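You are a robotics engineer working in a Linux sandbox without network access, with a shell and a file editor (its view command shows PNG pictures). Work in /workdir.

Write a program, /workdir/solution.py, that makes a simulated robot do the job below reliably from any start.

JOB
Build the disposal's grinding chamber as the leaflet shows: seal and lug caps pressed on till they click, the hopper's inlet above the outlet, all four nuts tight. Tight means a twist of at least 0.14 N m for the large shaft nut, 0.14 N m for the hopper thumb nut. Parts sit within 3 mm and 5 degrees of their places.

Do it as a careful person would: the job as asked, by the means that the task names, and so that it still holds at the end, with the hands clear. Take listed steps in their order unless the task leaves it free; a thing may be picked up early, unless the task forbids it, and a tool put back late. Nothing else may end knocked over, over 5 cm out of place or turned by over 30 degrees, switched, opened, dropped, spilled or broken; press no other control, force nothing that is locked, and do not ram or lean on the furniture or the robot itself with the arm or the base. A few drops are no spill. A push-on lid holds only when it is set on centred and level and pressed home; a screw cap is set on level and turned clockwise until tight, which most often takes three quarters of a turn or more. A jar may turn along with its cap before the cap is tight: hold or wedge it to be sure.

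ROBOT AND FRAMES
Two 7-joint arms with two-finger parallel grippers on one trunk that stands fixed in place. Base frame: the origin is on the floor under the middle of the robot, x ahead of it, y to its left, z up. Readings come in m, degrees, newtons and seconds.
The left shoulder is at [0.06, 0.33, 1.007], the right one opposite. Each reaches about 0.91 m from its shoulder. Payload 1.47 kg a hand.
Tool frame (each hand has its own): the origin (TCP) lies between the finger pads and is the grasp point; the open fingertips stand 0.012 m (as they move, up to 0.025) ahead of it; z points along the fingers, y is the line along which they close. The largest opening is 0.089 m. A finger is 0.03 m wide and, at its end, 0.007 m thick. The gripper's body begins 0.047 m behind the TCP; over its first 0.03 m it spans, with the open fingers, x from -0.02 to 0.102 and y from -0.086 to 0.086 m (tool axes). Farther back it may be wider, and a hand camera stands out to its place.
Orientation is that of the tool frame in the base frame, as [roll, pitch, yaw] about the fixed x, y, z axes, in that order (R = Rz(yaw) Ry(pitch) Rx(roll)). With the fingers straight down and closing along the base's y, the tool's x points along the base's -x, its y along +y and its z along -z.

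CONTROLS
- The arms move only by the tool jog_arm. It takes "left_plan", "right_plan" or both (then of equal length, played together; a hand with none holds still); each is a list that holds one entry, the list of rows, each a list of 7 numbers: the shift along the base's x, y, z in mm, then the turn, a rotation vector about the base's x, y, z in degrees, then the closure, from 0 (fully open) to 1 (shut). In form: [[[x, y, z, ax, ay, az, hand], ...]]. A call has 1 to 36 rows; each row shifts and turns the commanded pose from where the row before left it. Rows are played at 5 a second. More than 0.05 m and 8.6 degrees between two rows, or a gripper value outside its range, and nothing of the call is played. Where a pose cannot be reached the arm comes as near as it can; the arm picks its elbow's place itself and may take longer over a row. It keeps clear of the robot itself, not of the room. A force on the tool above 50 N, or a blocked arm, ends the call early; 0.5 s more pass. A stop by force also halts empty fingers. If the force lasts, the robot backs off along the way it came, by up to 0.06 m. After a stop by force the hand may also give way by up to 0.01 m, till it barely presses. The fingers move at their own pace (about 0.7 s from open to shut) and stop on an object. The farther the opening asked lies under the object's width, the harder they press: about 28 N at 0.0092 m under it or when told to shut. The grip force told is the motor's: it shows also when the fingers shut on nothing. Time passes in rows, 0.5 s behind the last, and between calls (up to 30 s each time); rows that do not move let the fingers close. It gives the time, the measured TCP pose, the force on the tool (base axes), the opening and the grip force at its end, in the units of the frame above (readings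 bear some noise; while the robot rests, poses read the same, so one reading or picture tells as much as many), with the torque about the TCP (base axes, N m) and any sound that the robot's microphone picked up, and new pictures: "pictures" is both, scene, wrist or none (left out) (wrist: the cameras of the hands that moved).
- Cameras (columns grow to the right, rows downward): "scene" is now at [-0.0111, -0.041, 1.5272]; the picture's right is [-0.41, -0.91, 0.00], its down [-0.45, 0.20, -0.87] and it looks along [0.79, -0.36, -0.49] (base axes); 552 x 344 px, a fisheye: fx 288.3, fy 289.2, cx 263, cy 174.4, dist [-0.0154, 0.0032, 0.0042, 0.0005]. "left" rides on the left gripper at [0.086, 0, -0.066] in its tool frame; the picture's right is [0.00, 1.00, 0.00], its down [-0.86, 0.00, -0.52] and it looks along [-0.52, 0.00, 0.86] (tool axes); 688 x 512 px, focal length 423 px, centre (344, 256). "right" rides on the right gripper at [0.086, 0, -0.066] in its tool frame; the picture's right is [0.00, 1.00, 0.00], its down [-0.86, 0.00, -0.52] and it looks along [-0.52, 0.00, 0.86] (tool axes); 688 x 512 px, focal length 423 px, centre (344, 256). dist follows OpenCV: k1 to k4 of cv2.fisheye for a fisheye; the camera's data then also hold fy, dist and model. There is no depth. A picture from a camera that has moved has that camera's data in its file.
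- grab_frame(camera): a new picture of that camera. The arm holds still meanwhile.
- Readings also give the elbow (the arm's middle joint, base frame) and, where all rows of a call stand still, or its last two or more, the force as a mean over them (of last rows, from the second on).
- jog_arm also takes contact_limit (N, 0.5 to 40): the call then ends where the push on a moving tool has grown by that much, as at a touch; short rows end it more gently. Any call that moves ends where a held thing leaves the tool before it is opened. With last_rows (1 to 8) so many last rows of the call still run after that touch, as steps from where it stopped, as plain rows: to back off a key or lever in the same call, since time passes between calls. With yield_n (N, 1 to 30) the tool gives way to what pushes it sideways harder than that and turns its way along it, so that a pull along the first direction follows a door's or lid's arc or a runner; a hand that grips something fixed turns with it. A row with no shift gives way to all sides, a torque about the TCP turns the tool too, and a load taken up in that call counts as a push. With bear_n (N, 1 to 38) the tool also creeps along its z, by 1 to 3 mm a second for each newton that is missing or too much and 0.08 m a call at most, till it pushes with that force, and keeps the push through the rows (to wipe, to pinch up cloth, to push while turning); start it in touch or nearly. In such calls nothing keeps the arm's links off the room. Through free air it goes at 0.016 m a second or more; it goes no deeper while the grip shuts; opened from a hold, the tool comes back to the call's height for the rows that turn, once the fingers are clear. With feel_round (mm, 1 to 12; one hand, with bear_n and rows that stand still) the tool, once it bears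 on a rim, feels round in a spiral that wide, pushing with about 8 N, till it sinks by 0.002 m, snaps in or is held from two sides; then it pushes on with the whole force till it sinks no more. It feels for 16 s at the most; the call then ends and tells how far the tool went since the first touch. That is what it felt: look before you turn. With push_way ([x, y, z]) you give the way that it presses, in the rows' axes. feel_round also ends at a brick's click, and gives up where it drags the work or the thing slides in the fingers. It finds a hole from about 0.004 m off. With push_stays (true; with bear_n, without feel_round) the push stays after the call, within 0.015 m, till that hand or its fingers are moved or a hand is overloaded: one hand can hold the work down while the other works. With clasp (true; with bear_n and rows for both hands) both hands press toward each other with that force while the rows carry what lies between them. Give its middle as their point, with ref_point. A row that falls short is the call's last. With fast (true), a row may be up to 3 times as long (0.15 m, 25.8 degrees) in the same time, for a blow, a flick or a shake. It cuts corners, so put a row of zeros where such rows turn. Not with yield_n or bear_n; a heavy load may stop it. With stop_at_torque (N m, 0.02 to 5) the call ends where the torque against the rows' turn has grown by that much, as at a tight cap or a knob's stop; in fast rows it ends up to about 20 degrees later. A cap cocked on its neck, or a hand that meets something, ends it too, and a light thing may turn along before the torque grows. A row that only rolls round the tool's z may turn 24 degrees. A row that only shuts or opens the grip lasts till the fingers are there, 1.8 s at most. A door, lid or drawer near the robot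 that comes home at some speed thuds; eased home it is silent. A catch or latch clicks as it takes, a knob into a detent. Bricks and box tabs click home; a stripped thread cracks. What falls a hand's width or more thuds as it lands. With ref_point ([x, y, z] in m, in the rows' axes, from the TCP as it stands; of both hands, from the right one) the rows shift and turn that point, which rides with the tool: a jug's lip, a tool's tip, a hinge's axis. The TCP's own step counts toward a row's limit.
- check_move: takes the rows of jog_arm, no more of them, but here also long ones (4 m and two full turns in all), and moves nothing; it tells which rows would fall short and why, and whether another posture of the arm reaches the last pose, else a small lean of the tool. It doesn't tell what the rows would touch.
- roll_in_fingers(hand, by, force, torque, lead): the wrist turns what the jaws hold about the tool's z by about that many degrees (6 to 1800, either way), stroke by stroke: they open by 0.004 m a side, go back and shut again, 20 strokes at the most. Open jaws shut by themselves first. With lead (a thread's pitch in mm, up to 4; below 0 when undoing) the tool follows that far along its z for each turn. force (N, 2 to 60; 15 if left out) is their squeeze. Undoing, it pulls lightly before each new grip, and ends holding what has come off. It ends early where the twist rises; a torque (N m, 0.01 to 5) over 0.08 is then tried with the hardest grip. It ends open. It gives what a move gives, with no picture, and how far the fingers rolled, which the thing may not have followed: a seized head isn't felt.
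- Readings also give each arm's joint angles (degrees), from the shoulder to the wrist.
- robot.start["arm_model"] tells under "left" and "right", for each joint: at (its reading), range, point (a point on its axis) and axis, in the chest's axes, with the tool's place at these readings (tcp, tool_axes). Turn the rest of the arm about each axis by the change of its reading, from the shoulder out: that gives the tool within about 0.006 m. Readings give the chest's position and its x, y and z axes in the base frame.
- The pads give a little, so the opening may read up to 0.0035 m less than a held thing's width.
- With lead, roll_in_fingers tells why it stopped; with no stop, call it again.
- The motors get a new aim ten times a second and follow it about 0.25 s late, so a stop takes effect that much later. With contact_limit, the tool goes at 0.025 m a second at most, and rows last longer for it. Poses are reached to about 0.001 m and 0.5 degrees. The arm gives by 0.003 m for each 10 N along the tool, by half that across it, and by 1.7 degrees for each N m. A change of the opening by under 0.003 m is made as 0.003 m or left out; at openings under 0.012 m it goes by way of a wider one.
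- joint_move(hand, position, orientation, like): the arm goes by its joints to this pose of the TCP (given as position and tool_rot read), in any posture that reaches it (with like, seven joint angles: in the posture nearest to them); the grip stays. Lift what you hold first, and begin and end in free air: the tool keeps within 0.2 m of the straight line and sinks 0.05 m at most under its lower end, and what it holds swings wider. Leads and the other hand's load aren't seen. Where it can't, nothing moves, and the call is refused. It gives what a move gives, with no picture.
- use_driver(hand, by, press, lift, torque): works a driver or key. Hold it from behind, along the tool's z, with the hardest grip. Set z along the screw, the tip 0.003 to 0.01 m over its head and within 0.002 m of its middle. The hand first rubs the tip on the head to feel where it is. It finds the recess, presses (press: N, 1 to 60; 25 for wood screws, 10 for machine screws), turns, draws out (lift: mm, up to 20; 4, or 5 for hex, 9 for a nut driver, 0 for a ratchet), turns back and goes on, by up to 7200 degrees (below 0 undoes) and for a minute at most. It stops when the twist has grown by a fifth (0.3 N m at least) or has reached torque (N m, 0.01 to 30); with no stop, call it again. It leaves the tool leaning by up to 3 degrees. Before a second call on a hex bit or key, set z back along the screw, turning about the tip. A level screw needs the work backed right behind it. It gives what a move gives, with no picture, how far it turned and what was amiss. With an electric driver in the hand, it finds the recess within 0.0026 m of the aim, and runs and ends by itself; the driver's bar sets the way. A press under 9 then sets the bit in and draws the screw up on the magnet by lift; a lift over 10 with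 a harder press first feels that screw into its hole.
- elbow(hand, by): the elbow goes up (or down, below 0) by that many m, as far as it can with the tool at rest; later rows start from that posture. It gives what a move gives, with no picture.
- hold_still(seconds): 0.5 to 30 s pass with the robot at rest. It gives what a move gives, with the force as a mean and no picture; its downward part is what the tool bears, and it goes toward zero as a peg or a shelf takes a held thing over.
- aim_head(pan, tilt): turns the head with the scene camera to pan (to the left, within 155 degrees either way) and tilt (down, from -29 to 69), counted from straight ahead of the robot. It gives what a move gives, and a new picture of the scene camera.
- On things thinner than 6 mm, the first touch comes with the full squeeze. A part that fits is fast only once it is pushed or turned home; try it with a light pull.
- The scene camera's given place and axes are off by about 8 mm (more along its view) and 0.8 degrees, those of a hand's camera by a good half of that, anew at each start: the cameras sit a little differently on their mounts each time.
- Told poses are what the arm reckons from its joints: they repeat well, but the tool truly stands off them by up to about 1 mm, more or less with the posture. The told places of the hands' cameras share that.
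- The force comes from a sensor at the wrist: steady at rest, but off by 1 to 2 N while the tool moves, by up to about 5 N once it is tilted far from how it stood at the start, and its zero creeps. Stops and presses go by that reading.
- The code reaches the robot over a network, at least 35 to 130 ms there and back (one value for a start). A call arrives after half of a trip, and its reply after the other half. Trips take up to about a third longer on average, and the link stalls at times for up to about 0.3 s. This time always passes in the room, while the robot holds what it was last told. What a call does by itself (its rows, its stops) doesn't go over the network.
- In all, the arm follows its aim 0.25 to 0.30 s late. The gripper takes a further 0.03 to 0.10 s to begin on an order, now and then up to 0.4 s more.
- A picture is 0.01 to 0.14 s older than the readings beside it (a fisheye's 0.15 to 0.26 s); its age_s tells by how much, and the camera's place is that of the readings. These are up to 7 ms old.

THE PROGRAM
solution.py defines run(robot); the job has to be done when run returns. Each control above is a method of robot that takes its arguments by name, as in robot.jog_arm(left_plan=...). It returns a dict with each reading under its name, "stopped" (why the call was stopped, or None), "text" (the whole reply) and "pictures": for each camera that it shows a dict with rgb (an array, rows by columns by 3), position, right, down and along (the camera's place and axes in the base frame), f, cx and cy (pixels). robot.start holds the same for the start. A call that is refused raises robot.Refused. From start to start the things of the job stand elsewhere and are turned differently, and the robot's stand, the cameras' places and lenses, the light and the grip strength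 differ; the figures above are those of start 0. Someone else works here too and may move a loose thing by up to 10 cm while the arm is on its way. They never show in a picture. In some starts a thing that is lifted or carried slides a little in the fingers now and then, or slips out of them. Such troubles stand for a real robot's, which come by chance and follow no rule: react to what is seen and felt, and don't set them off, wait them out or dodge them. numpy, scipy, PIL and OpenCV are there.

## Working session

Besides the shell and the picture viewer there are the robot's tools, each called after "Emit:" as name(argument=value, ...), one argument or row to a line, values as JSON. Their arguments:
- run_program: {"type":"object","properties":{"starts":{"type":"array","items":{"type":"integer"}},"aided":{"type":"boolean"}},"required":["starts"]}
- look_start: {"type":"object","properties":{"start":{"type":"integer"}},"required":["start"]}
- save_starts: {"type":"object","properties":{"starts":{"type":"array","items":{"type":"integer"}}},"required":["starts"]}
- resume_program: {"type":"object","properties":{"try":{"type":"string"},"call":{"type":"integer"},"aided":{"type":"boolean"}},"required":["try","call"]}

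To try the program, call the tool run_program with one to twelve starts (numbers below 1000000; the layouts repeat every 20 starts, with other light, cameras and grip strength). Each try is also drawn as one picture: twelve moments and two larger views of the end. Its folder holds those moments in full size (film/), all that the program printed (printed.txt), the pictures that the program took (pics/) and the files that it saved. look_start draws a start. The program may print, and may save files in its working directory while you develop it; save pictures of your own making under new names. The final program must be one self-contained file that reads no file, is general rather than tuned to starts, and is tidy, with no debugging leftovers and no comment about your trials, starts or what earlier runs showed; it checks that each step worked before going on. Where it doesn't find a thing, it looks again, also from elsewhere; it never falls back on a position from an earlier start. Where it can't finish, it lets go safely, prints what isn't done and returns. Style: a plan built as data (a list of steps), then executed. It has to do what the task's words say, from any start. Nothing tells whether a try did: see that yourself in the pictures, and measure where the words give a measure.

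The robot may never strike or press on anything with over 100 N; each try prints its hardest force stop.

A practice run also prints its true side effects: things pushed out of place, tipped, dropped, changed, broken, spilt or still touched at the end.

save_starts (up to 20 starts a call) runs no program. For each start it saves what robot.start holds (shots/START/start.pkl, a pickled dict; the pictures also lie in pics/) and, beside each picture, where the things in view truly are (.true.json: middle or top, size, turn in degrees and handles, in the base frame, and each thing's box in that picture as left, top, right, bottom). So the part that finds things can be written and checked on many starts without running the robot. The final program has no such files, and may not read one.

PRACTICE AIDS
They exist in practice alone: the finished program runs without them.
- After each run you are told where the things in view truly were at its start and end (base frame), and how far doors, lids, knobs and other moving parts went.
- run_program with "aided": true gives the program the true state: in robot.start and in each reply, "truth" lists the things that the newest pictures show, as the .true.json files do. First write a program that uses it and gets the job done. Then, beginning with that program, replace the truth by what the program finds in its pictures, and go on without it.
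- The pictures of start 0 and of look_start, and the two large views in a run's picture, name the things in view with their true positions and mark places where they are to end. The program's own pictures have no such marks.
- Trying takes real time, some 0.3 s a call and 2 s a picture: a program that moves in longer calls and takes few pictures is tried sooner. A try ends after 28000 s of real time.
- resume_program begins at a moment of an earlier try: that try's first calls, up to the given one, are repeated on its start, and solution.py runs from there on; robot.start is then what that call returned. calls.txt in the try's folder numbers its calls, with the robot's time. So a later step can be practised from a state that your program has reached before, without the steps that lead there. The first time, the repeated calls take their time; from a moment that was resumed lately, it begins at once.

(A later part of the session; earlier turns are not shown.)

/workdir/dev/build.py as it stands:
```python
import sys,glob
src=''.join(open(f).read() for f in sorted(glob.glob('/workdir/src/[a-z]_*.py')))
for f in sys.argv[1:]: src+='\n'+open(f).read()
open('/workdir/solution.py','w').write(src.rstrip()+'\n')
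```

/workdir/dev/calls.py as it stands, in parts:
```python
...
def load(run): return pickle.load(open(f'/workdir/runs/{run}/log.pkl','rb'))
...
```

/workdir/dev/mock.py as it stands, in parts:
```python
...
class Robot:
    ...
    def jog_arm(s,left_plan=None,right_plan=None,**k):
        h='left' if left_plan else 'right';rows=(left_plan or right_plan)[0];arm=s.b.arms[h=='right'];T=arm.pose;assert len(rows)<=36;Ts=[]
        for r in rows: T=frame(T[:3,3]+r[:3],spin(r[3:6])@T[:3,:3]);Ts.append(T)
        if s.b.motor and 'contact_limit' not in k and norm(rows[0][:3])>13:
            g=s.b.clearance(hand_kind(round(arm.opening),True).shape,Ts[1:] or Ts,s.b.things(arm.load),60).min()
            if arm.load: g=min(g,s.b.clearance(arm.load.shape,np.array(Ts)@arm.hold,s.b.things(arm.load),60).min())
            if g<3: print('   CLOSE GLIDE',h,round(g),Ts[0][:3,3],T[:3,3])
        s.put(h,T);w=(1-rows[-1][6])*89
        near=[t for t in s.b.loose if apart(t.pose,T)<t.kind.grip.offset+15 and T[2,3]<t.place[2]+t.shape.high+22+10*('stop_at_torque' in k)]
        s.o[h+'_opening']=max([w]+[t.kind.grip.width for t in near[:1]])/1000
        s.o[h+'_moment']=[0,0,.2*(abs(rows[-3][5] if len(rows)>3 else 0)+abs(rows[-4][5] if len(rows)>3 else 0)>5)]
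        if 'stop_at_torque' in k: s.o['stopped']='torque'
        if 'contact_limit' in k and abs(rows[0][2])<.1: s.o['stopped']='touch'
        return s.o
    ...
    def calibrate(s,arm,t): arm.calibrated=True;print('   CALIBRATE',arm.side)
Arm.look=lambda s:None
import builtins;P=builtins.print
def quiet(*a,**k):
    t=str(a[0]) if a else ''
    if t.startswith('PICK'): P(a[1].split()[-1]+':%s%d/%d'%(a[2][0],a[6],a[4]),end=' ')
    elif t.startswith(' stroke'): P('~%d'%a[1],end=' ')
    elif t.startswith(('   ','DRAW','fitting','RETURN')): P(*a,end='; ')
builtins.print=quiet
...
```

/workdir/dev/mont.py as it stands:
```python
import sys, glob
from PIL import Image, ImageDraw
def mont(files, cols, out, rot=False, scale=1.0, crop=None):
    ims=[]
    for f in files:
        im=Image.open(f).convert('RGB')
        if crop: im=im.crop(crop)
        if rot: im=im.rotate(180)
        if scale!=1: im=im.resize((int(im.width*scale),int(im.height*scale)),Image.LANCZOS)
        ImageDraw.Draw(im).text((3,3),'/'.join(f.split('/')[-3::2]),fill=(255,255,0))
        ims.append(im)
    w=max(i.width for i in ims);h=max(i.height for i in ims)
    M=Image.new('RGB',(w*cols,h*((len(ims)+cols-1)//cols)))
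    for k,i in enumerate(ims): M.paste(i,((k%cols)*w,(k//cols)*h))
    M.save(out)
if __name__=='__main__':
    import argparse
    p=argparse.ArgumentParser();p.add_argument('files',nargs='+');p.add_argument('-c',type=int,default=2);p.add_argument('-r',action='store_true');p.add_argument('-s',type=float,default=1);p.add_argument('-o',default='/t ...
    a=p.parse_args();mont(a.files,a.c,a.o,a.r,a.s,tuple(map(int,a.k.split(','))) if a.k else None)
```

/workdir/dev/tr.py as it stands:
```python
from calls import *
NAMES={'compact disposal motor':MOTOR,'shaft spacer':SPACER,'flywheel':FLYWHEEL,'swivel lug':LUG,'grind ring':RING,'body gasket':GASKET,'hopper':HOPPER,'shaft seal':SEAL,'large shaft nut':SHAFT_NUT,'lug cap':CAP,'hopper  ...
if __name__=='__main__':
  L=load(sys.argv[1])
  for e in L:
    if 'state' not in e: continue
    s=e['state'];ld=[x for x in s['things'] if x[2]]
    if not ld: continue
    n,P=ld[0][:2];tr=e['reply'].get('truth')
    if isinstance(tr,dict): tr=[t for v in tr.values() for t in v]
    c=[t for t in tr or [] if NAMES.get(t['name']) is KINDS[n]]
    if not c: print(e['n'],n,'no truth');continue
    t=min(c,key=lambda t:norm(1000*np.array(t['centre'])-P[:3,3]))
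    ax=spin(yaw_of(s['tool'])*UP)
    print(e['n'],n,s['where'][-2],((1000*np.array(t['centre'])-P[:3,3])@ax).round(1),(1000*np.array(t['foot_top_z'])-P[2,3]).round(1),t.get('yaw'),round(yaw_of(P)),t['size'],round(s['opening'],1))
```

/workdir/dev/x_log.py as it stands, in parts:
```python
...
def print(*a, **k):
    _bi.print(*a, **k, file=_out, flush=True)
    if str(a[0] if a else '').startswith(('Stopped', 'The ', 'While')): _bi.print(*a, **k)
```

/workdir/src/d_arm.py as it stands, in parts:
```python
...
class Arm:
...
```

View /workdir/runs/022_start6/film.png

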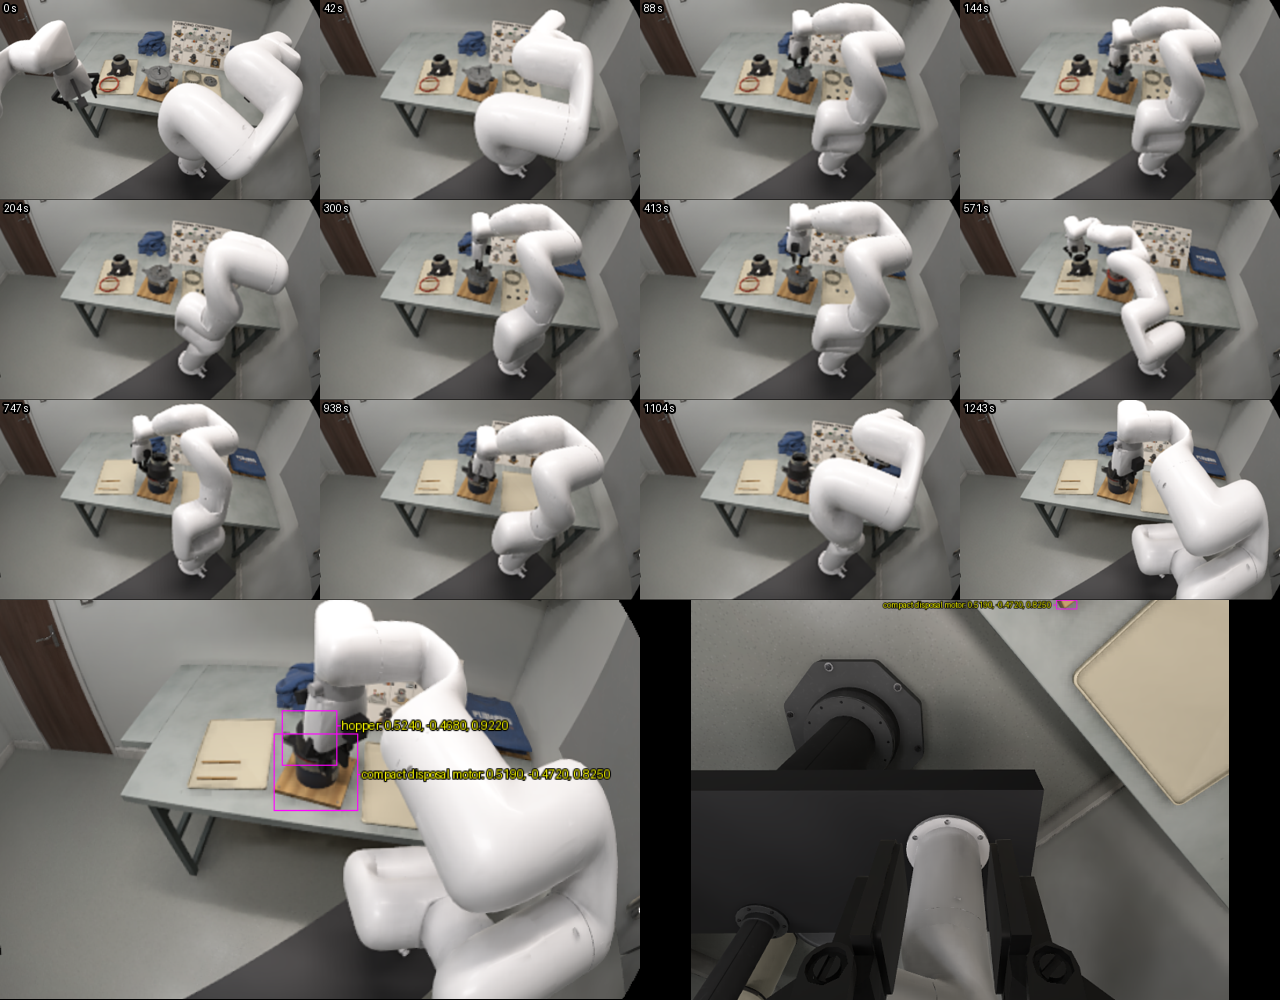

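```bash
cd /workdir/dev; python3 - <<'E'
from tr import *
L=load('022_start6')
for e in L:
    if 'state' in e and e['state']['where'][-1]=='confirm':
        print(e['n'],[(t['name'],t['centre'],t['tilt'],t['foot_top_z']) for t in e['reply']['truth'] if 'thumb' in t['name'] or t['name']=='hopper'])
E
grep "  grip" ../runs/022_start6/out.txt; sed -i 's/if not a<=e\[.n.\]<=b or .reply. not in e/if not a<=e["n"]<=b or "reply" not in e/' calls.py; python3 mock.py 2>&1 | head
```

```text
32 [('hopper', [0.524, -0.468, 0.922], 0, [0.869, 0.974]), ('hopper thumb nut', [0.2, -0.653, 0.75], 0, [0.744, 0.756]), ('hopper thumb nut', [0.322, -0.693, 0.75], 0, [0.744, 0.756])]
86 [('hopper', [0.524, -0.468, 0.922], 0, [0.869, 0.974]), ('hopper thumb nut', [0.592, -0.419, 0.88], 0, [0.874, 0.886])]
157 [('hopper', [0.524, -0.468, 0.922], 0, [0.869, 0.974]), ('hopper thumb nut', [0.592, -0.419, 0.88], 0, [0.874, 0.886]), ('hopper thumb nut', [0.433, -0.436, 0.88], 0, [0.874, 0.886])]
216 [('hopper', [0.524, -0.468, 0.922], 0, [0.869, 0.974]), ('hopper thumb nut', [0.527, -0.565, 0.88], 0, [0.874, 0.886]), ('hopper thumb nut', [0.592, -0.419, 0.88], 0, [0.874, 0.886])]
  grip 84.8 28.5 [ 1.5 -0.4  0. ] [ 0.4 -0.2 -0.9]
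  grip 22.0 28.0 [-0.2  0.1  0.4] [ 0.1 -0.4 -0.1]
  grip 22.0 27.5 [ 0.  -0.3  0.6] [ 0.3 -0.3  0. ]
  grip 21.2 28.0 [ 0.5 -1.2  0.8] [-0.1 -0.1  0. ]
```

```bash
cd /workdir/dev; python3 - <<'E'
s=open('mock.py').read()
s=s.replace("s.o[h+'_moment']=[0,0,.2*(abs(rows[-3][5] if len(rows)>3 else 0)+abs(rows[-4][5] if len(rows)>3 else 0)>5)]","s.o[h+'_moment']=[0,0,.25*(rows[0][5]==-3)]")
s=s.replace("Arm.look=lambda s:None","Arm.look=lambda s:None;Arm.grips=property(lambda s:True)")
s=s.replace("('   ','DRAW','fitting','RETURN')","('   ','DRAW','While','RETURN')")
open('mock.py','w').write(s)
E
timeout 500 python3 mock.py 0 4 8 2>&1 | cut -c1-900; cd ..; python3 dev/build.py dev/x_log.py
```

```text
== 0 DRAW [-40.   4.   0.] 8.0; seal:r0/0 spacer:r0/0 flywheel:r10/13 nut:r0/1 ~114 lug:r0/2    CLOSE GLIDE right 3 [629.45 -97.42 967.54] [629.45 -97.42 933.48]; lug:r0/3 cap:r0/1 cap:r0/1 ring:r0/1 gasket:l0/7 hopper:l15/21 nut:r0/7 ~72 nut:r0/2 ~68 nut:r0/5 ~56 RETURN [39.8 -3.6  0. ] -97.0;    lean 74.99999999999999 [inf inf 21. 18. 16. inf inf]; RETURN [0. 0. 0.] -97.0; 12 s

== 4 DRAW [-44.  -9.   0.] 8.0; seal:r0/0 spacer:r0/0 flywheel:r15/19 nut:r0/1 ~114 lug:r0/3    CLOSE GLIDE right 3 [ 637.35 -114.92  967.54] [ 637.35 -114.92  933.48]; lug:r0/3 cap:r0/1 cap:r0/1 ring:r10/13 gasket:l0/7 hopper:l15/21 hopper:l10/19 nut:r0/7 ~36 nut:r0/7 ~72 nut:r0/2 ~68 RETURN [44.1  9.   0. ] 103.0;    lean 70.0 [inf inf 15.  4. inf inf inf]; RETURN [-0.  0.  0.] 103.0; 23 s

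== 8 seal:r0/0 spacer:r0/0 flywheel:r0/1 nut:r0/1 ~114 lug:r0/2    CLOSE GLIDE right 3 [453.58  25.03 967.54] [453.58  25.03 933.48]; lug:r0/2 cap:r0/1 cap:r0/1 ring:r0/1 gasket:l0/6 hopper:l0/6 nut:r0/0 ~68 nut:r0/9 ~72 nut:r0/6 ~44 RETURN [0. 0. 0.] -92.0; 12 s
```

Emit:
run_program(
  starts=[0,1,2,3,4,5,7,8,9,10,11,14],
  aided=true,
)

```text
start 0: the program ran to its end; ended at 1199 s after 636 calls; force stops 0; side effects: none; picture: runs/023_start0/film.png
truly, at the start (base frame, m): compact disposal motor middle [0.667, -0.132, 0.825], turned -97.0 degrees; shaft spacer middle [0.564, -0.398, 0.749], turned -83.0 degrees; flywheel middle [0.791, -0.464, 0.754], turned -83.0 degrees; swivel lug middle [0.615, -0.339, 0.748], turned -83.0 degrees; swivel lug middle [0.622, -0.395, 0.748], turned -83.0 degrees; grind ring middle [0.773, -0.343, 0.762], turned -83.0 degrees; body gasket middle [0.591, 0.199, 0.756], turned -90.0 degrees; hopper middle [0.744, 0.146, 0.796], turned -90.0 degrees; shaft seal middle [0.557, -0.343, 0.748], turned -83.0 degrees; large shaft nut middle [0.57, -0.454, 0.75], turned -83.0 degrees; lug cap middle [0.628, -0.447, 0.749], turned -83.0 degrees; lug cap middle [0.635, -0.503, 0.749], turned -83.0 degrees; hopper thumb nut middle [0.577, -0.509, 0.75], turned -83.0 degrees; hopper thumb nut middle [0.679, -0.385, 0.75], turned -83.0 degrees; hopper thumb nut middle [0.686, -0.44, 0.75], turned -83.0 degrees; flywheel tray middle [0.684, -0.412, 0.745], turned -83.0 degrees
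truly, at the end (base frame, m): compact disposal motor middle [0.632, -0.136, 0.825], turned -99.0 degrees; flywheel middle [0.63, -0.136, 0.89], turned -98.0 degrees; grind ring middle [0.631, -0.136, 0.879], turned -62.0 degrees; body gasket middle [0.63, -0.136, 0.865], turned -173.0 degrees; hopper middle [0.745, 0.148, 0.796], turned -90.0 degrees; large shaft nut middle [0.63, -0.136, 0.907], turned 7.0 degrees; hopper tray middle [0.681, 0.164, 0.746], turned -90.0 degrees
While fitting a swivel lug: the swivel lug is no longer where it was.
While fitting a hopper: the hopper is not between the fingers.
While fitting a hopper: the hopper is not between the fingers.
While fitting a hopper: the hopper is not between the fingers.
While fitting a hopper: the hopper is not between the fingers.
While fitting a hopper: the hopper is not between the fingers.
While fitting a hopper: the hopper is not between the fingers.
While fitting a hopper: the hopper is not between the fingers.
While fitting a hopper: the hopper is not between the fingers.
Stopped while fitting a hopper: it went wrong too often.

start 1: the program ran to its end; ended at 1203 s after 590 calls; force stops 0; side effects: none; picture: runs/023_start1/film.png
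truly, at the start (base frame, m): compact disposal motor middle [0.447, -0.023, 0.825], turned -93.0 degrees; shaft spacer middle [0.288, -0.281, 0.749], turned -90.0 degrees; flywheel middle [0.506, -0.374, 0.754], turned -90.0 degrees; swivel lug middle [0.347, -0.229, 0.748], turned -90.0 degrees; swivel lug middle [0.346, -0.285, 0.748], turned -90.0 degrees; grind ring middle [0.503, -0.252, 0.762], turned -90.0 degrees; body gasket middle [0.375, 0.305, 0.756], turned -92.0 degrees; hopper middle [0.525, 0.247, 0.796], turned -92.0 degrees; shaft seal middle [0.289, -0.225, 0.748], turned -90.0 degrees; large shaft nut middle [0.288, -0.337, 0.75], turned -90.0 degrees; lug cap middle [0.346, -0.338, 0.749], turned -90.0 degrees; lug cap middle [0.346, -0.394, 0.749], turned -90.0 degrees; hopper thumb nut middle [0.288, -0.393, 0.75], turned -90.0 degrees; hopper thumb nut middle [0.404, -0.282, 0.75], turned -90.0 degrees; hopper thumb nut middle [0.404, -0.338, 0.75], turned -90.0 degrees; flywheel tray middle [0.406, -0.31, 0.745], turned -90.0 degrees
truly, at the end (base frame, m): compact disposal motor middle [0.446, -0.023, 0.825], turned -93.0 degrees; flywheel middle [0.445, -0.023, 0.89], turned -94.0 degrees; swivel lug middle [0.447, 0.005, 0.889], turned -93.0 degrees; grind ring middle [0.445, -0.023, 0.879], turned -64.0 degrees; hopper middle [0.454, -0.024, 0.922], turned -94.0 degrees; large shaft nut middle [0.445, -0.023, 0.907], turned 31.0 degrees; lug cap middle [0.447, 0.008, 0.899], turned -3.0 degrees; hopper thumb nut middle [0.394, -0.1, 0.88], turned -163.0 degrees; hopper thumb nut middle [0.404, 0.059, 0.88], turned 49.0 degrees; flywheel tray middle [0.406, -0.31, 0.745], turned -90.0 degrees; hopper tray middle [0.463, 0.267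, 0.746], turned -92.0 degrees
The grinding chamber is built.

start 2: the program ran to its end; ended at 634 s after 363 calls; force stops 1, the hardest at 53 N; side effects: cham cap1 is still touched; picture: runs/023_start2/film.png
truly, at the start (base frame, m): compact disposal motor middle [0.673, 0.006, 0.825], turned -89.0 degrees; shaft spacer middle [0.559, -0.283, 0.749], turned -84.0 degrees; flywheel middle [0.786, -0.352, 0.754], turned -84.0 degrees; swivel lug middle [0.612, -0.225, 0.748], turned -84.0 degrees; swivel lug middle [0.617, -0.281, 0.748], turned -84.0 degrees; grind ring middle [0.769, -0.231, 0.762], turned -84.0 degrees; body gasket middle [0.613, 0.294, 0.756], turned -87.0 degrees; hopper middle [0.768, 0.25, 0.796], turned -87.0 degrees; shaft seal middle [0.554, -0.228, 0.748], turned -84.0 degrees; large shaft nut middle [0.565, -0.339, 0.75], turned -84.0 degrees; lug cap middle [0.623, -0.333, 0.749], turned -84.0 degrees; lug cap middle [0.629, -0.389, 0.749], turned -84.0 degrees; hopper thumb nut middle [0.571, -0.395, 0.75], turned -84.0 degrees; hopper thumb nut middle [0.675, -0.271, 0.75], turned -84.0 degrees; hopper thumb nut middle [0.681, -0.327, 0.75], turned -84.0 degrees
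truly, at the end (base frame, m): compact disposal motor middle [0.591, -0.034, 0.825], turned -89.0 degrees; flywheel middle [0.59, -0.034, 0.89], turned -91.0 degrees; grind ring middle [0.769, -0.231, 0.762], turned -84.0 degrees; body gasket middle [0.613, 0.294, 0.756], turned -87.0 degrees; hopper middle [0.768, 0.25, 0.796], turned -87.0 degrees; large shaft nut middle [0.59, -0.034, 0.907], turned -7.0 degrees; lug cap middle [0.632, -0.389, 0.786], turned -82.0 degrees; hopper thumb nut middle [0.571, -0.395, 0.75], turned -84.0 degrees; hopper thumb nut middle [0.681, -0.327, 0.75], turned -84.0 degrees; flywheel tray middle [0.68, -0.299, 0.745], turned -84.0 degrees; grinding chamber leaflet middle [1.016, -0.254, 0.873], turned -101.0 degrees
While fitting a shaft nut: the shaft nut is no longer where it was.
While fitting a lug cap: stopped in row 3 (right hand): the arm was blocked (forearm on something outside); the commanded pose is now the measured one.
While freeing the hand: stopped in row 4 (right hand): the arm was blocked (forearm on something outside); the commanded pose is now the measured one.
While freeing the hand: stopped in row 8 (right hand): the arm was blocked; the commanded pose is now the measured one.
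While freeing the hand: stopped in row 4 (right hand): the arm was blocked (forearm on something outside); the commanded pose is now the measured one.
Stopped while fitting a lug cap: stopped in row 2 (right hand): the arm was blocked; the commanded pose is now the measured one.

start 3: the program ran to its end; ended at 1231 s after 604 calls; force stops 0; side effects: none; picture: runs/023_start3/film.png
truly, at the start (base frame, m): compact disposal motor middle [0.679, -0.068, 0.825], turned -95.0 degrees; shaft spacer middle [0.573, -0.329, 0.749], turned -88.0 degrees; flywheel middle [0.794, -0.414, 0.754], turned -88.0 degrees; swivel lug middle [0.629, -0.275, 0.748], turned -88.0 degrees; swivel lug middle [0.631, -0.33, 0.748], turned -88.0 degrees; grind ring middle [0.786, -0.292, 0.762], turned -88.0 degrees; body gasket middle [0.642, 0.255, 0.756], turned -96.0 degrees; hopper middle [0.788, 0.187, 0.796], turned -96.0 degrees; shaft seal middle [0.571, -0.273, 0.748], turned -88.0 degrees; large shaft nut middle [0.575, -0.385, 0.75], turned -88.0 degrees; lug cap middle [0.633, -0.383, 0.749], turned -88.0 degrees; lug cap middle [0.635, -0.439, 0.749], turned -88.0 degrees; hopper thumb nut middle [0.577, -0.441, 0.75], turned -88.0 degrees; hopper thumb nut middle [0.689, -0.325, 0.75], turned -88.0 degrees; hopper thumb nut middle [0.691, -0.381, 0.75], turned -88.0 degrees; flywheel tray middle [0.692, -0.353, 0.745], turned -88.0 degrees
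truly, at the end (base frame, m): compact disposal motor middle [0.671, -0.068, 0.825], turned -95.0 degrees; flywheel middle [0.669, -0.067, 0.89], turned -95.0 degrees; swivel lug middle [0.671, -0.04, 0.889], turned -95.0 degrees; swivel lug middle [0.666, -0.101, 0.889], turned -96.0 degrees; grind ring middle [0.669, -0.067, 0.879], turned -78.0 degrees; body gasket middle [0.669, -0.068, 0.865], turned -131.0 degrees; hopper middle [0.679, -0.068, 0.922], turned -95.0 degrees; large shaft nut middle [0.67, -0.067, 0.907], turned 8.0 degrees; lug cap middle [0.672, -0.036, 0.899], turned -1.0 degrees; lug cap middle [0.666, -0.098, 0.899], turned -4.0 degrees; hopper thumb nut middle [0.617, -0.143, 0.88], turned 167.0 degrees; hopper thumb nut middle [0.761, -0.076, 0.88], turned -89.0 degrees; flywheel tray middle [0.692, -0.353, 0.745], turned -88.0 degrees; hopper tray middle [0.728, 0.211, 0.746], turned -96.0 degrees
Stopped while pushing the motor back to its place: stopped in row 3 (right hand): the held thing left the tool; the commanded pose is now the measured one.

start 4: the program ran to its end; ended at 1330 s after 665 calls; force stops 0; side effects: none; picture: runs/023_start4/film.png
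truly, at the start (base frame, m): compact disposal motor middle [0.673, -0.076, 0.825], turned 103.0 degrees; shaft spacer middle [0.617, -0.321, 0.749], turned -97.0 degrees; flywheel middle [0.823, -0.438, 0.754], turned -97.0 degrees; swivel lug middle [0.681, -0.276, 0.748], turned -97.0 degrees; swivel lug middle [0.674, -0.331, 0.748], turned -97.0 degrees; grind ring middle [0.833, -0.316, 0.762], turned -97.0 degrees; body gasket middle [0.66, 0.238, 0.756], turned -93.0 degrees; hopper middle [0.81, 0.176, 0.796], turned -93.0 degrees; shaft seal middle [0.623, -0.266, 0.748], turned -97.0 degrees; large shaft nut middle [0.61, -0.377, 0.75], turned -97.0 degrees; lug cap middle [0.668, -0.384, 0.749], turned -97.0 degrees; lug cap middle [0.661, -0.439, 0.749], turned -97.0 degrees; hopper thumb nut middle [0.604, -0.432, 0.75], turned -97.0 degrees; hopper thumb nut middle [0.732, -0.335, 0.75], turned -97.0 degrees; hopper thumb nut middle [0.726, -0.39, 0.75], turned -97.0 degrees
truly, at the end (base frame, m): compact disposal motor middle [0.633, -0.092, 0.825], turned 100.0 degrees; flywheel middle [0.635, -0.092, 0.89], turned -80.0 degrees; grind ring middle [0.635, -0.091, 0.879], turned -100.0 degrees; body gasket middle [0.634, -0.092, 0.865], turned -142.0 degrees; hopper middle [0.67, 0.233, 0.804], turned -110.0 degrees; large shaft nut middle [0.635, -0.092, 0.907], turned -4.0 degrees; hopper tray middle [0.748, 0.198, 0.746], turned -93.0 degrees
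While fitting a swivel lug: the swivel lug has slid in the fingers.
While fitting a hopper: the hopper is not between the fingers.
While fitting a hopper: the hopper is not between the fingers.
While fitting a hopper: the hopper is not between the fingers.
While fitting a hopper: the hopper is not between the fingers.
While fitting a hopper: the hopper is no longer where it was.
While fitting a hopper: the hopper is not between the fingers.
While fitting a hopper: the hopper is not between the fingers.
While fitting a hopper: the hopper is no longer where it was.
Stopped while fitting a hopper: it went wrong too often.

start 5: the program ran to its end; ended at 1503 s after 695 calls; force stops 0; side effects: none; picture: runs/023_start5/film.png
truly, at the start (base frame, m): compact disposal motor middle [0.618, -0.117, 0.825], turned -8.0 degrees; shaft spacer middle [0.567, -0.392, 0.749], turned -85.0 degrees; flywheel middle [0.793, -0.463, 0.754], turned -85.0 degrees; swivel lug middle [0.62, -0.335, 0.748], turned -85.0 degrees; swivel lug middle [0.625, -0.39, 0.748], turned -85.0 degrees; grind ring middle [0.777, -0.342, 0.762], turned -85.0 degrees; body gasket middle [0.621, 0.194, 0.756], turned -94.0 degrees; hopper middle [0.769, 0.13, 0.796], turned -94.0 degrees; shaft seal middle [0.562, -0.337, 0.748], turned -85.0 degrees; large shaft nut middle [0.573, -0.448, 0.75], turned -85.0 degrees; lug cap middle [0.63, -0.443, 0.749], turned -85.0 degrees; lug cap middle [0.636, -0.498, 0.749], turned -85.0 degrees; hopper thumb nut middle [0.578, -0.504, 0.75], turned -85.0 degrees; hopper thumb nut middle [0.683, -0.381, 0.75], turned -85.0 degrees; hopper thumb nut middle [0.688, -0.437, 0.75], turned -85.0 degrees; hopper tray middle [0.708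, 0.153, 0.746], turned -94.0 degrees
truly, at the end (base frame, m): compact disposal motor middle [0.618, -0.117, 0.825], turned -8.0 degrees; flywheel middle [0.618, -0.118, 0.89], turned -7.0 degrees; swivel lug middle [0.591, -0.115, 0.889], turned -7.0 degrees; grind ring middle [0.618, -0.118, 0.879], turned -62.0 degrees; hopper middle [0.619, -0.109, 0.922], turned -8.0 degrees; large shaft nut middle [0.618, -0.118, 0.907], turned 3.0 degrees; lug cap middle [0.587, -0.114, 0.899], turned -90.0 degrees; lug cap middle [0.649, -0.122, 0.899], turned -92.0 degrees; hopper thumb nut middle [0.63, -0.027, 0.88], turned 18.0 degrees
While fitting a flywheel: stopped in row 4 (right hand): the held thing left the tool; the commanded pose is now the measured one.
While fitting a hopper: the hopper is not between the fingers.
While fitting a hopper: the hopper is not between the fingers.
The grinding chamber is built.

start 7: the program crashed; ended at 99 s after 67 calls; force stops 0; side effects: none; picture: runs/023_start7/film.png
truly, at the start (base frame, m): compact disposal motor middle [0.612, -0.135, 0.825], turned 9.0 degrees; shaft spacer middle [0.578, -0.387, 0.749], turned -90.0 degrees; flywheel middle [0.796, -0.48, 0.754], turned -90.0 degrees; swivel lug middle [0.636, -0.335, 0.748], turned -90.0 degrees; swivel lug middle [0.636, -0.391, 0.748], turned -90.0 degrees; grind ring middle [0.792, -0.358, 0.762], turned -90.0 degrees; body gasket middle [0.598, 0.184, 0.756], turned -90.0 degrees; hopper middle [0.751, 0.132, 0.796], turned -90.0 degrees; shaft seal middle [0.578, -0.331, 0.748], turned -90.0 degrees; large shaft nut middle [0.578, -0.443, 0.75], turned -90.0 degrees; lug cap middle [0.636, -0.443, 0.749], turned -90.0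 degrees; lug cap middle [0.636, -0.499, 0.749], turned -90.0 degrees; hopper thumb nut middle [0.578, -0.499, 0.75], turned -90.0 degrees; hopper thumb nut middle [0.694, -0.387, 0.75], turned -90.0 degrees; hopper thumb nut middle [0.694, -0.443, 0.75], turned -90.0 degrees; hopper tray middle [0.688, 0.15, 0.746], turned -90.0 degrees
truly, at the end (base frame, m): compact disposal motor middle [0.612, -0.135, 0.825], turned 9.0 degrees; flywheel middle [0.796, -0.48, 0.754], turned -90.0 degrees; grind ring middle [0.792, -0.358, 0.762], turned -90.0 degrees; body gasket middle [0.598, 0.184, 0.756], turned -90.0 degrees; hopper middle [0.751, 0.132, 0.796], turned -90.0 degrees; shaft seal middle [0.578, -0.331, 0.748], turned -90.0 degrees; hopper tray middle [0.688, 0.15, 0.746], turned -90.0 degrees
Traceback (most recent call last):
  File "solution.py", line 1495, in run
    try: _run(_Logged(robot))
         ~~~~^^^^^^^^^^^^^^^^
  File "solution.py", line 1448, in run
    step.do(builder)
    ~~~~~~~^^^^^^^^^
  File "solution.py", line 1491, in do
    s.step.do(b)
    ~~~~~~~~~^^^
  File "solution.py", line 1099, in do
    builder.mount(self)
    ~~~~~~~~~~~~~^^^^^^
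  File "solution.py", line 1134, in mount
    part = min((t for t in self.loose if t.kind is step.kind), key=lambda t: apart(t.pose, self.motor.pose))
ValueError: min() iterable argument is empty

start 8: the program crashed; ended at 96 s after 64 calls; force stops 0; side effects: none; picture: runs/023_start8/film.png
truly, at the start (base frame, m): compact disposal motor middle [0.454, -0.006, 0.825], turned -92.0 degrees; shaft spacer middle [0.313, -0.3, 0.749], turned -89.0 degrees; flywheel middle [0.54, -0.395, 0.754], turned 90.0 degrees; swivel lug middle [0.37, -0.246, 0.748], turned -89.0 degrees; swivel lug middle [0.371, -0.302, 0.748], turned -89.0 degrees; grind ring middle [0.526, -0.265, 0.762], turned -89.0 degrees; body gasket middle [0.359, 0.31, 0.756], turned -97.0 degrees; hopper middle [0.505, 0.24, 0.796], turned -97.0 degrees; shaft seal middle [0.312, -0.244, 0.748], turned -89.0 degrees; large shaft nut middle [0.314, -0.356, 0.75], turned -89.0 degrees; lug cap middle [0.372, -0.354, 0.749], turned -89.0 degrees; lug cap middle [0.373, -0.41, 0.749], turned -89.0 degrees; hopper thumb nut middle [0.315, -0.412, 0.75], turned -89.0 degrees; hopper thumb nut middle [0.429, -0.297, 0.75], turned -89.0 degrees; hopper thumb nut middle [0.43, -0.353, 0.75], turned -89.0 degrees; flywheel tray middle [0.432, -0.325, 0.745], turned -89.0 degrees
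truly, at the end (base frame, m): compact disposal motor middle [0.454, -0.006, 0.825], turned -92.0 degrees; shaft spacer middle [0.313, -0.3, 0.749], turned -89.0 degrees; flywheel middle [0.54, -0.395, 0.754], turned 90.0 degrees; swivel lug middle [0.37, -0.246, 0.748], turned -89.0 degrees; swivel lug middle [0.371, -0.302, 0.748], turned -89.0 degrees; grind ring middle [0.526, -0.265, 0.762], turned -89.0 degrees; body gasket middle [0.359, 0.31, 0.756], turned -97.0 degrees; hopper middle [0.505, 0.24, 0.796], turned -97.0 degrees; shaft seal middle [0.312, -0.244, 0.748], turned -89.0 degrees; large shaft nut middle [0.314, -0.356, 0.75], turned -89.0 degrees; lug cap middle [0.372, -0.354, 0.749], turned -89.0 degrees; lug cap middle [0.373, -0.41, 0.749], turned -89.0 degrees; hopper thumb nut middle [0.315, -0.412, 0.75], turned -89.0 degrees; hopper tray middle [0.445, 0.265, 0.746], turned -97.0 degrees; flywheel tray middle [0.432, -0.325, 0.745], turned -89.0 degrees
Traceback (most recent call last):
  File "solution.py", line 1495, in run
    try: _run(_Logged(robot))
         ~~~~^^^^^^^^^^^^^^^^
  File "solution.py", line 1448, in run
    step.do(builder)
    ~~~~~~~^^^^^^^^^
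  File "solution.py", line 1491, in do
    s.step.do(b)
    ~~~~~~~~~^^^
  File "solution.py", line 1099, in do
    builder.mount(self)
    ~~~~~~~~~~~~~^^^^^^
  File "solution.py", line 1134, in mount
    part = min((t for t in self.loose if t.kind is step.kind), key=lambda t: apart(t.pose, self.motor.pose))
ValueError: min() iterable argument is empty

start 9: the program ran to its end; ended at 1488 s after 702 calls; force stops 0; side effects: none; picture: runs/023_start9/film.png
truly, at the start (base frame, m): compact disposal motor middle [0.733, -0.107, 0.825], turned -85.0 degrees; shaft spacer middle [0.601, -0.413, 0.749], turned -83.0 degrees; flywheel middle [0.829, -0.479, 0.754], turned -83.0 degrees; swivel lug middle [0.653, -0.354, 0.748], turned -83.0 degrees; swivel lug middle [0.66, -0.409, 0.748], turned -83.0 degrees; grind ring middle [0.811, -0.358, 0.762], turned -83.0 degrees; body gasket middle [0.645, 0.191, 0.756], turned -89.0 degrees; hopper middle [0.799, 0.142, 0.796], turned -89.0 degrees; shaft seal middle [0.595, -0.357, 0.748], turned -83.0 degrees; large shaft nut middle [0.608, -0.468, 0.75], turned -83.0 degrees; lug cap middle [0.665, -0.462, 0.749], turned -83.0 degrees; lug cap middle [0.672, -0.517, 0.749], turned -83.0 degrees; hopper thumb nut middle [0.614, -0.524, 0.75], turned -83.0 degrees; hopper thumb nut middle [0.717, -0.399, 0.75], turned -83.0 degrees; hopper thumb nut middle [0.723, -0.455, 0.75], turned -83.0 degrees; flywheel tray middle [0.722, -0.427, 0.745], turned -83.0 degrees
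truly, at the end (base frame, m): compact disposal motor middle [0.728, -0.106, 0.825], turned -94.0 degrees; flywheel middle [0.726, -0.105, 0.89], turned -94.0 degrees; swivel lug middle [0.727, -0.078, 0.889], turned -96.0 degrees; swivel lug middle [0.723, -0.14, 0.889], turned -94.0 degrees; grind ring middle [0.726, -0.106, 0.879], turned -103.0 degrees; hopper middle [0.736, -0.107, 0.922], turned -94.0 degrees; large shaft nut middle [0.727, -0.106, 0.907], turned 11.0 degrees; lug cap middle [0.728, -0.075, 0.899], turned 5.0 degrees; lug cap middle [0.724, -0.136, 0.899], turned 4.0 degrees
While fitting a hopper: the hopper is not between the fingers.
While fitting a hopper: the hopper is not between the fingers.
While fitting a hopper: the hopper is not between the fingers.
The grinding chamber is built.

start 10: the program ran to its end; ended at 1505 s after 708 calls; force stops 1, the hardest at 50 N; side effects: cham motor is still touched; picture: runs/023_start10/film.png
truly, at the start (base frame, m): compact disposal motor middle [0.688, -0.076, 0.825], turned -96.0 degrees; shaft spacer middle [0.564, -0.309, 0.749], turned -92.0 degrees; flywheel middle [0.779, -0.408, 0.754], turned -92.0 degrees; swivel lug middle [0.624, -0.258, 0.748], turned -92.0 degrees; swivel lug middle [0.622, -0.314, 0.748], turned -92.0 degrees; grind ring middle [0.779, -0.286, 0.762], turned -92.0 degrees; body gasket middle [0.62, 0.23, 0.756], turned -85.0 degrees; hopper middle [0.777, 0.19, 0.796], turned -85.0 degrees; shaft seal middle [0.566, -0.253, 0.748], turned -92.0 degrees; large shaft nut middle [0.562, -0.365, 0.75], turned -92.0 degrees; lug cap middle [0.62, -0.367, 0.749], turned -92.0 degrees; lug cap middle [0.618, -0.423, 0.749], turned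 -92.0 degrees; hopper thumb nut middle [0.56, -0.421, 0.75], turned -92.0 degrees; hopper thumb nut middle [0.68, -0.313, 0.75], turned -92.0 degrees; hopper thumb nut middle [0.678, -0.369, 0.75], turned -92.0 degrees; flywheel tray middle [0.681, -0.341, 0.745], turned -92.0 degrees
truly, at the end (base frame, m): compact disposal motor middle [0.628, -0.09, 0.825], turned -97.0 degrees; flywheel middle [0.627, -0.089, 0.89], turned -97.0 degrees; swivel lug middle [0.63, -0.062, 0.889], turned -96.0 degrees; swivel lug middle [0.623, -0.123, 0.889], turned -97.0 degrees; grind ring middle [0.627, -0.09, 0.879], turned -70.0 degrees; body gasket middle [0.626, -0.089, 0.865], turned -139.0 degrees; hopper middle [0.636, -0.091, 0.922], turned -97.0 degrees; large shaft nut middle [0.627, -0.089, 0.907], turned 8.0 degrees; lug cap middle [0.631, -0.058, 0.899], turned -8.0 degrees; lug cap middle [0.623, -0.12, 0.899], turned -11.0 degrees; flywheel tray middle [0.681, -0.341, 0.745], turned -92.0 degrees; hopper tray middle [0.713, 0.203, 0.746], turned -85.0 degrees
While fitting a hopper: the hopper is not between the fingers.
While fitting a hopper: the hopper is not between the fingers.
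While fitting a hopper: the hopper is not between the fingers.
While fitting a hopper: the hopper is not between the fingers.
Stopped while pushing the motor back to its place: stopped in row 9 (right hand): the force on the tool passed its limit at 50 N (the readings are from after the stop); the commanded pose is now the measured one.

start 11: the program ran to its end; ended at 468 s after 251 calls; force stops 0; side effects: none; picture: runs/023_start11/film.png
truly, at the start (base frame, m): compact disposal motor middle [0.663, -0.014, 0.825], turned -107.0 degrees; shaft spacer middle [0.564, -0.311, 0.749], turned -92.0 degrees; flywheel middle [0.783, -0.422, 0.754], turned -149.0 degrees; swivel lug middle [0.624, -0.261, 0.748], turned -92.0 degrees; swivel lug middle [0.622, -0.317, 0.748], turned -92.0 degrees; grind ring middle [0.779, -0.289, 0.762], turned -92.0 degrees; body gasket middle [0.594, 0.289, 0.756], turned -88.0 degrees; hopper middle [0.748, 0.24, 0.796], turned -88.0 degrees; shaft seal middle [0.566, -0.255, 0.748], turned -92.0 degrees; large shaft nut middle [0.562, -0.367, 0.75], turned -92.0 degrees; lug cap middle [0.62, -0.369, 0.749], turned -92.0 degrees; lug cap middle [0.618, -0.425, 0.749], turned -92.0 degrees; hopper thumb nut middle [0.56, -0.423, 0.75], turned -92.0 degrees; hopper thumb nut middle [0.68, -0.315, 0.75], turned -92.0 degrees; hopper thumb nut middle [0.678, -0.371, 0.75], turned -92.0 degrees; hopper tray middle [0.685, 0.256, 0.746], turned -88.0 degrees
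truly, at the end (base frame, m): compact disposal motor middle [0.603, -0.033, 0.825], turned -107.0 degrees; flywheel middle [0.783, -0.422, 0.754], turned -149.0 degrees; swivel lug middle [0.624, -0.261, 0.748], turned -92.0 degrees; grind ring middle [0.779, -0.289, 0.762], turned -92.0 degrees; body gasket middle [0.594, 0.289, 0.756], turned -88.0 degrees; hopper middle [0.748, 0.24, 0.796], turned -88.0 degrees; shaft seal middle [0.602, -0.032, 0.866], turned -50.0 degrees; large shaft nut middle [0.562, -0.367, 0.75], turned -92.0 degrees; lug cap middle [0.62, -0.369, 0.749], turned -92.0 degrees; lug cap middle [0.618, -0.425, 0.749], turned -92.0 degrees; hopper thumb nut middle [0.56, -0.423, 0.75], turned -92.0 degrees; hopper thumb nut middle [0.68, -0.315, 0.75], turned -92.0 degrees; hopper thumb nut middle [0.678, -0.371, 0.75], turned -92.0 degrees; flywheel tray middle [0.681, -0.344, 0.745], turned -92.0 degrees; grinding chamber leaflet middle [1.003, -0.266, 0.873], turned -80.0 degrees
While fitting a flywheel: stopped in row 6 (right hand): the arm was blocked (forearm on something outside); the commanded pose is now the measured one.
While fitting a flywheel: stopped (right hand): the arm was blocked; the commanded pose is now the measured one.
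While fitting a flywheel: stopped in row 7 (right hand): the arm was blocked; the commanded pose is now the measured one.
While fitting a flywheel: stopped in row 7 (right hand): the arm was blocked (forearm on something outside); the commanded pose is now the measured one.
While fitting a flywheel: stopped in row 6 (right hand): the arm was blocked; the commanded pose is now the measured one.
While fitting a flywheel: stopped (right hand): the arm was blocked; the commanded pose is now the measured one.
While fitting a flywheel: stopped in row 7 (right hand): the arm was blocked; the commanded pose is now the measured one.
While fitting a flywheel: stopped in row 8 (right hand): the arm was blocked; the commanded pose is now the measured one.
Stopped while fitting a flywheel: it went wrong too often.

start 14: the program ran to its end; ended at 286 s after 173 calls; force stops 0; side effects: none; picture: runs/023_start14/film.png
truly, at the start (base frame, m): compact disposal motor middle [0.716, -0.028, 0.825], turned -167.0 degrees; shaft spacer middle [0.541, -0.272, 0.749], turned -89.0 degrees; flywheel middle [0.76, -0.359, 0.754], turned -89.0 degrees; swivel lug middle [0.597, -0.218, 0.748], turned -89.0 degrees; swivel lug middle [0.599, -0.274, 0.748], turned -89.0 degrees; grind ring middle [0.754, -0.238, 0.762], turned -89.0 degrees; body gasket middle [0.614, 0.278, 0.756], turned -81.0 degrees; hopper middle [0.773, 0.251, 0.796], turned -81.0 degrees; shaft seal middle [0.539, -0.216, 0.748], turned -89.0 degrees; large shaft nut middle [0.542, -0.328, 0.75], turned -89.0 degrees; lug cap middle [0.6, -0.327, 0.749], turned -89.0 degrees; lug cap middle [0.601, -0.383, 0.749], turned -89.0 degrees; hopper thumb nut middle [0.543, -0.384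, 0.75], turned -89.0 degrees; hopper thumb nut middle [0.656, -0.27, 0.75], turned -89.0 degrees; hopper thumb nut middle [0.658, -0.326, 0.75], turned -89.0 degrees; flywheel tray middle [0.659, -0.298, 0.745], turned -89.0 degrees
truly, at the end (base frame, m): compact disposal motor middle [0.586, -0.052, 0.825], turned -176.0 degrees; flywheel middle [0.761, -0.36, 0.754], turned -91.0 degrees; swivel lug middle [0.597, -0.218, 0.748], turned -89.0 degrees; swivel lug middle [0.599, -0.274, 0.748], turned -89.0 degrees; grind ring middle [0.754, -0.238, 0.762], turned -89.0 degrees; body gasket middle [0.614, 0.278, 0.756], turned -81.0 degrees; hopper middle [0.773, 0.251, 0.796], turned -81.0 degrees; shaft seal middle [0.586, -0.051, 0.866], turned -49.0 degrees; large shaft nut middle [0.542, -0.328, 0.75], turned -89.0 degrees; lug cap middle [0.6, -0.327, 0.749], turned -89.0 degrees; hopper thumb nut middle [0.657, -0.27, 0.75], turned -89.0 degrees; hopper thumb nut middle [0.658, -0.326, 0.75], turned -89.0 degrees; flywheel tray middle [0.659, -0.298, 0.745], turned -89.0 degrees; grinding chamber leaflet middle [1.047, -0.271, 0.873], turned -96.0 degrees
While fitting a flywheel: stopped in row 4 (right hand): the held thing left the tool; the commanded pose is now the measured one.
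Stopped while fitting a flywheel: stopped (right hand): the arm was blocked (forearm on something outside); the commanded pose is now the measured one.
```

```bash
cd /workdir/dev; cat > blk.py <<'E'
from calls import *
for r in sys.argv[1:]:
    L=[e for e in load(r) if 'reply' in e and 'right_position' in e['reply']];print(r)
    n=0
    for p,e in zip(L,L[1:]):
        o=e['reply'];s=o['stopped'] or ''
        if 'blocked' in s or 'limit at' in s:
            h='left' if 'left hand' in s else 'right';q=p['reply']
            print(' ',e['n'],e['name'],s[:70].split(':')[-1],'from',(1000*np.array(q[h+'_position'])).round(),np.round(q[h+'_joint angles']),'el',(1000*np.array(q[h+'_elbow'])).round(),'\n      to',(1000*np.array(o[h+'_position'])).round(),np.round(o[h+'_joint angles']),'el',(1000*np.array(o[h+'_elbow'])).round(),np.round(e['args'].get('position',[0]),3),np.round(e['args'].get('like',[0])))
            n+=1
            if n>1: break
    print('  ',[l for l in L[-1]['reply']['text'].splitlines() if 'hardest' in l])
E
python3 blk.py 023_start2 023_start11 023_start14 023_start10; python3 mont.py ../runs/023_start{2,11,14}/film/11_*.png ../runs/023_start11/film/08_*.png -c 2 -s 1
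```

```text
023_start2
  114 jog_arm  the force on the tool passed its limit from [590. -34. 895.] [ 15.  31.  18.  88. -11.  62.   5.] el [ 243. -265. 1233.] 
      to [590. -34. 895.] [ 15.  31.  18.  88. -11.  62.   5.] el [ 244. -263. 1232.] [0] [0]
  345 jog_arm  the arm was blocked (forearm on somethi from [ 628. -389.  771.] [-18.  35.  14. 104. -12.  42.   2.] el [ 264. -384. 1217.] 
      to [ 626. -387.  777.] [-18.  34.  14. 104. -12.  44.   2.] el [ 260. -383. 1221.] [0] [0]
   ['hardest press of base, trunk or arm so far: 52 N', 'stops so far: 6, the hardest at 53 N']
023_start11
  152 jog_arm  the arm was blocked (forearm on somethi from [ 761. -420.  982.] [-13.  56.  18.  33. -15.  88.  -5.] el [ 327. -375. 1130.] 
      to [ 774. -402.  904.] [-14.  55.  18.  48. -15.  74.  -2.] el [ 325. -378. 1134.] [0] [0]
  162 joint_move  the arm was blocked; the commanded pose is now t from [ 737. -417. 1058.] [-22.  23.  19.  82. -10.  52.   5.] el [ 215. -375. 1257.] 
      to [ 759. -417. 1042.] [-19.  34.  18.  65. -11.  64.   2.] el [ 260. -381. 1222.] [ 0.76 -0.42  0.98] [-13.  57.  20.  32. -16.  88.  -4.]
   ['hardest press of base, trunk or arm so far: 41 N']
023_start14
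  173 joint_move  the arm was blocked (forearm on something outsid from [ 714. -355. 1098.] [-18.  17.  19.  84.  -7.  55.   4.] el [ 190. -354. 1274.] 
      to [ 727. -380. 1098.] [-22.  28.  20.  67.   5.  70. -39.] el [ 233. -381. 1244.] [ 0.73 -0.39  1.1 ] [-24.  33.  20.  59.  10.  76. -58.]
   []
023_start10
  708 jog_arm  the force on the tool passed its limit  from [ 530. -114.  805.] [  21.   17.    8.  143. -159.   46.  170.] el [ 184. -275. 1272.] 
      to [ 540. -110.  804.] [  20.   19.    9.  141. -160.   46.  169.] el [ 192. -273. 1268.] [0] [0]
   ['stops so far: 1, the hardest at 50 N']
```

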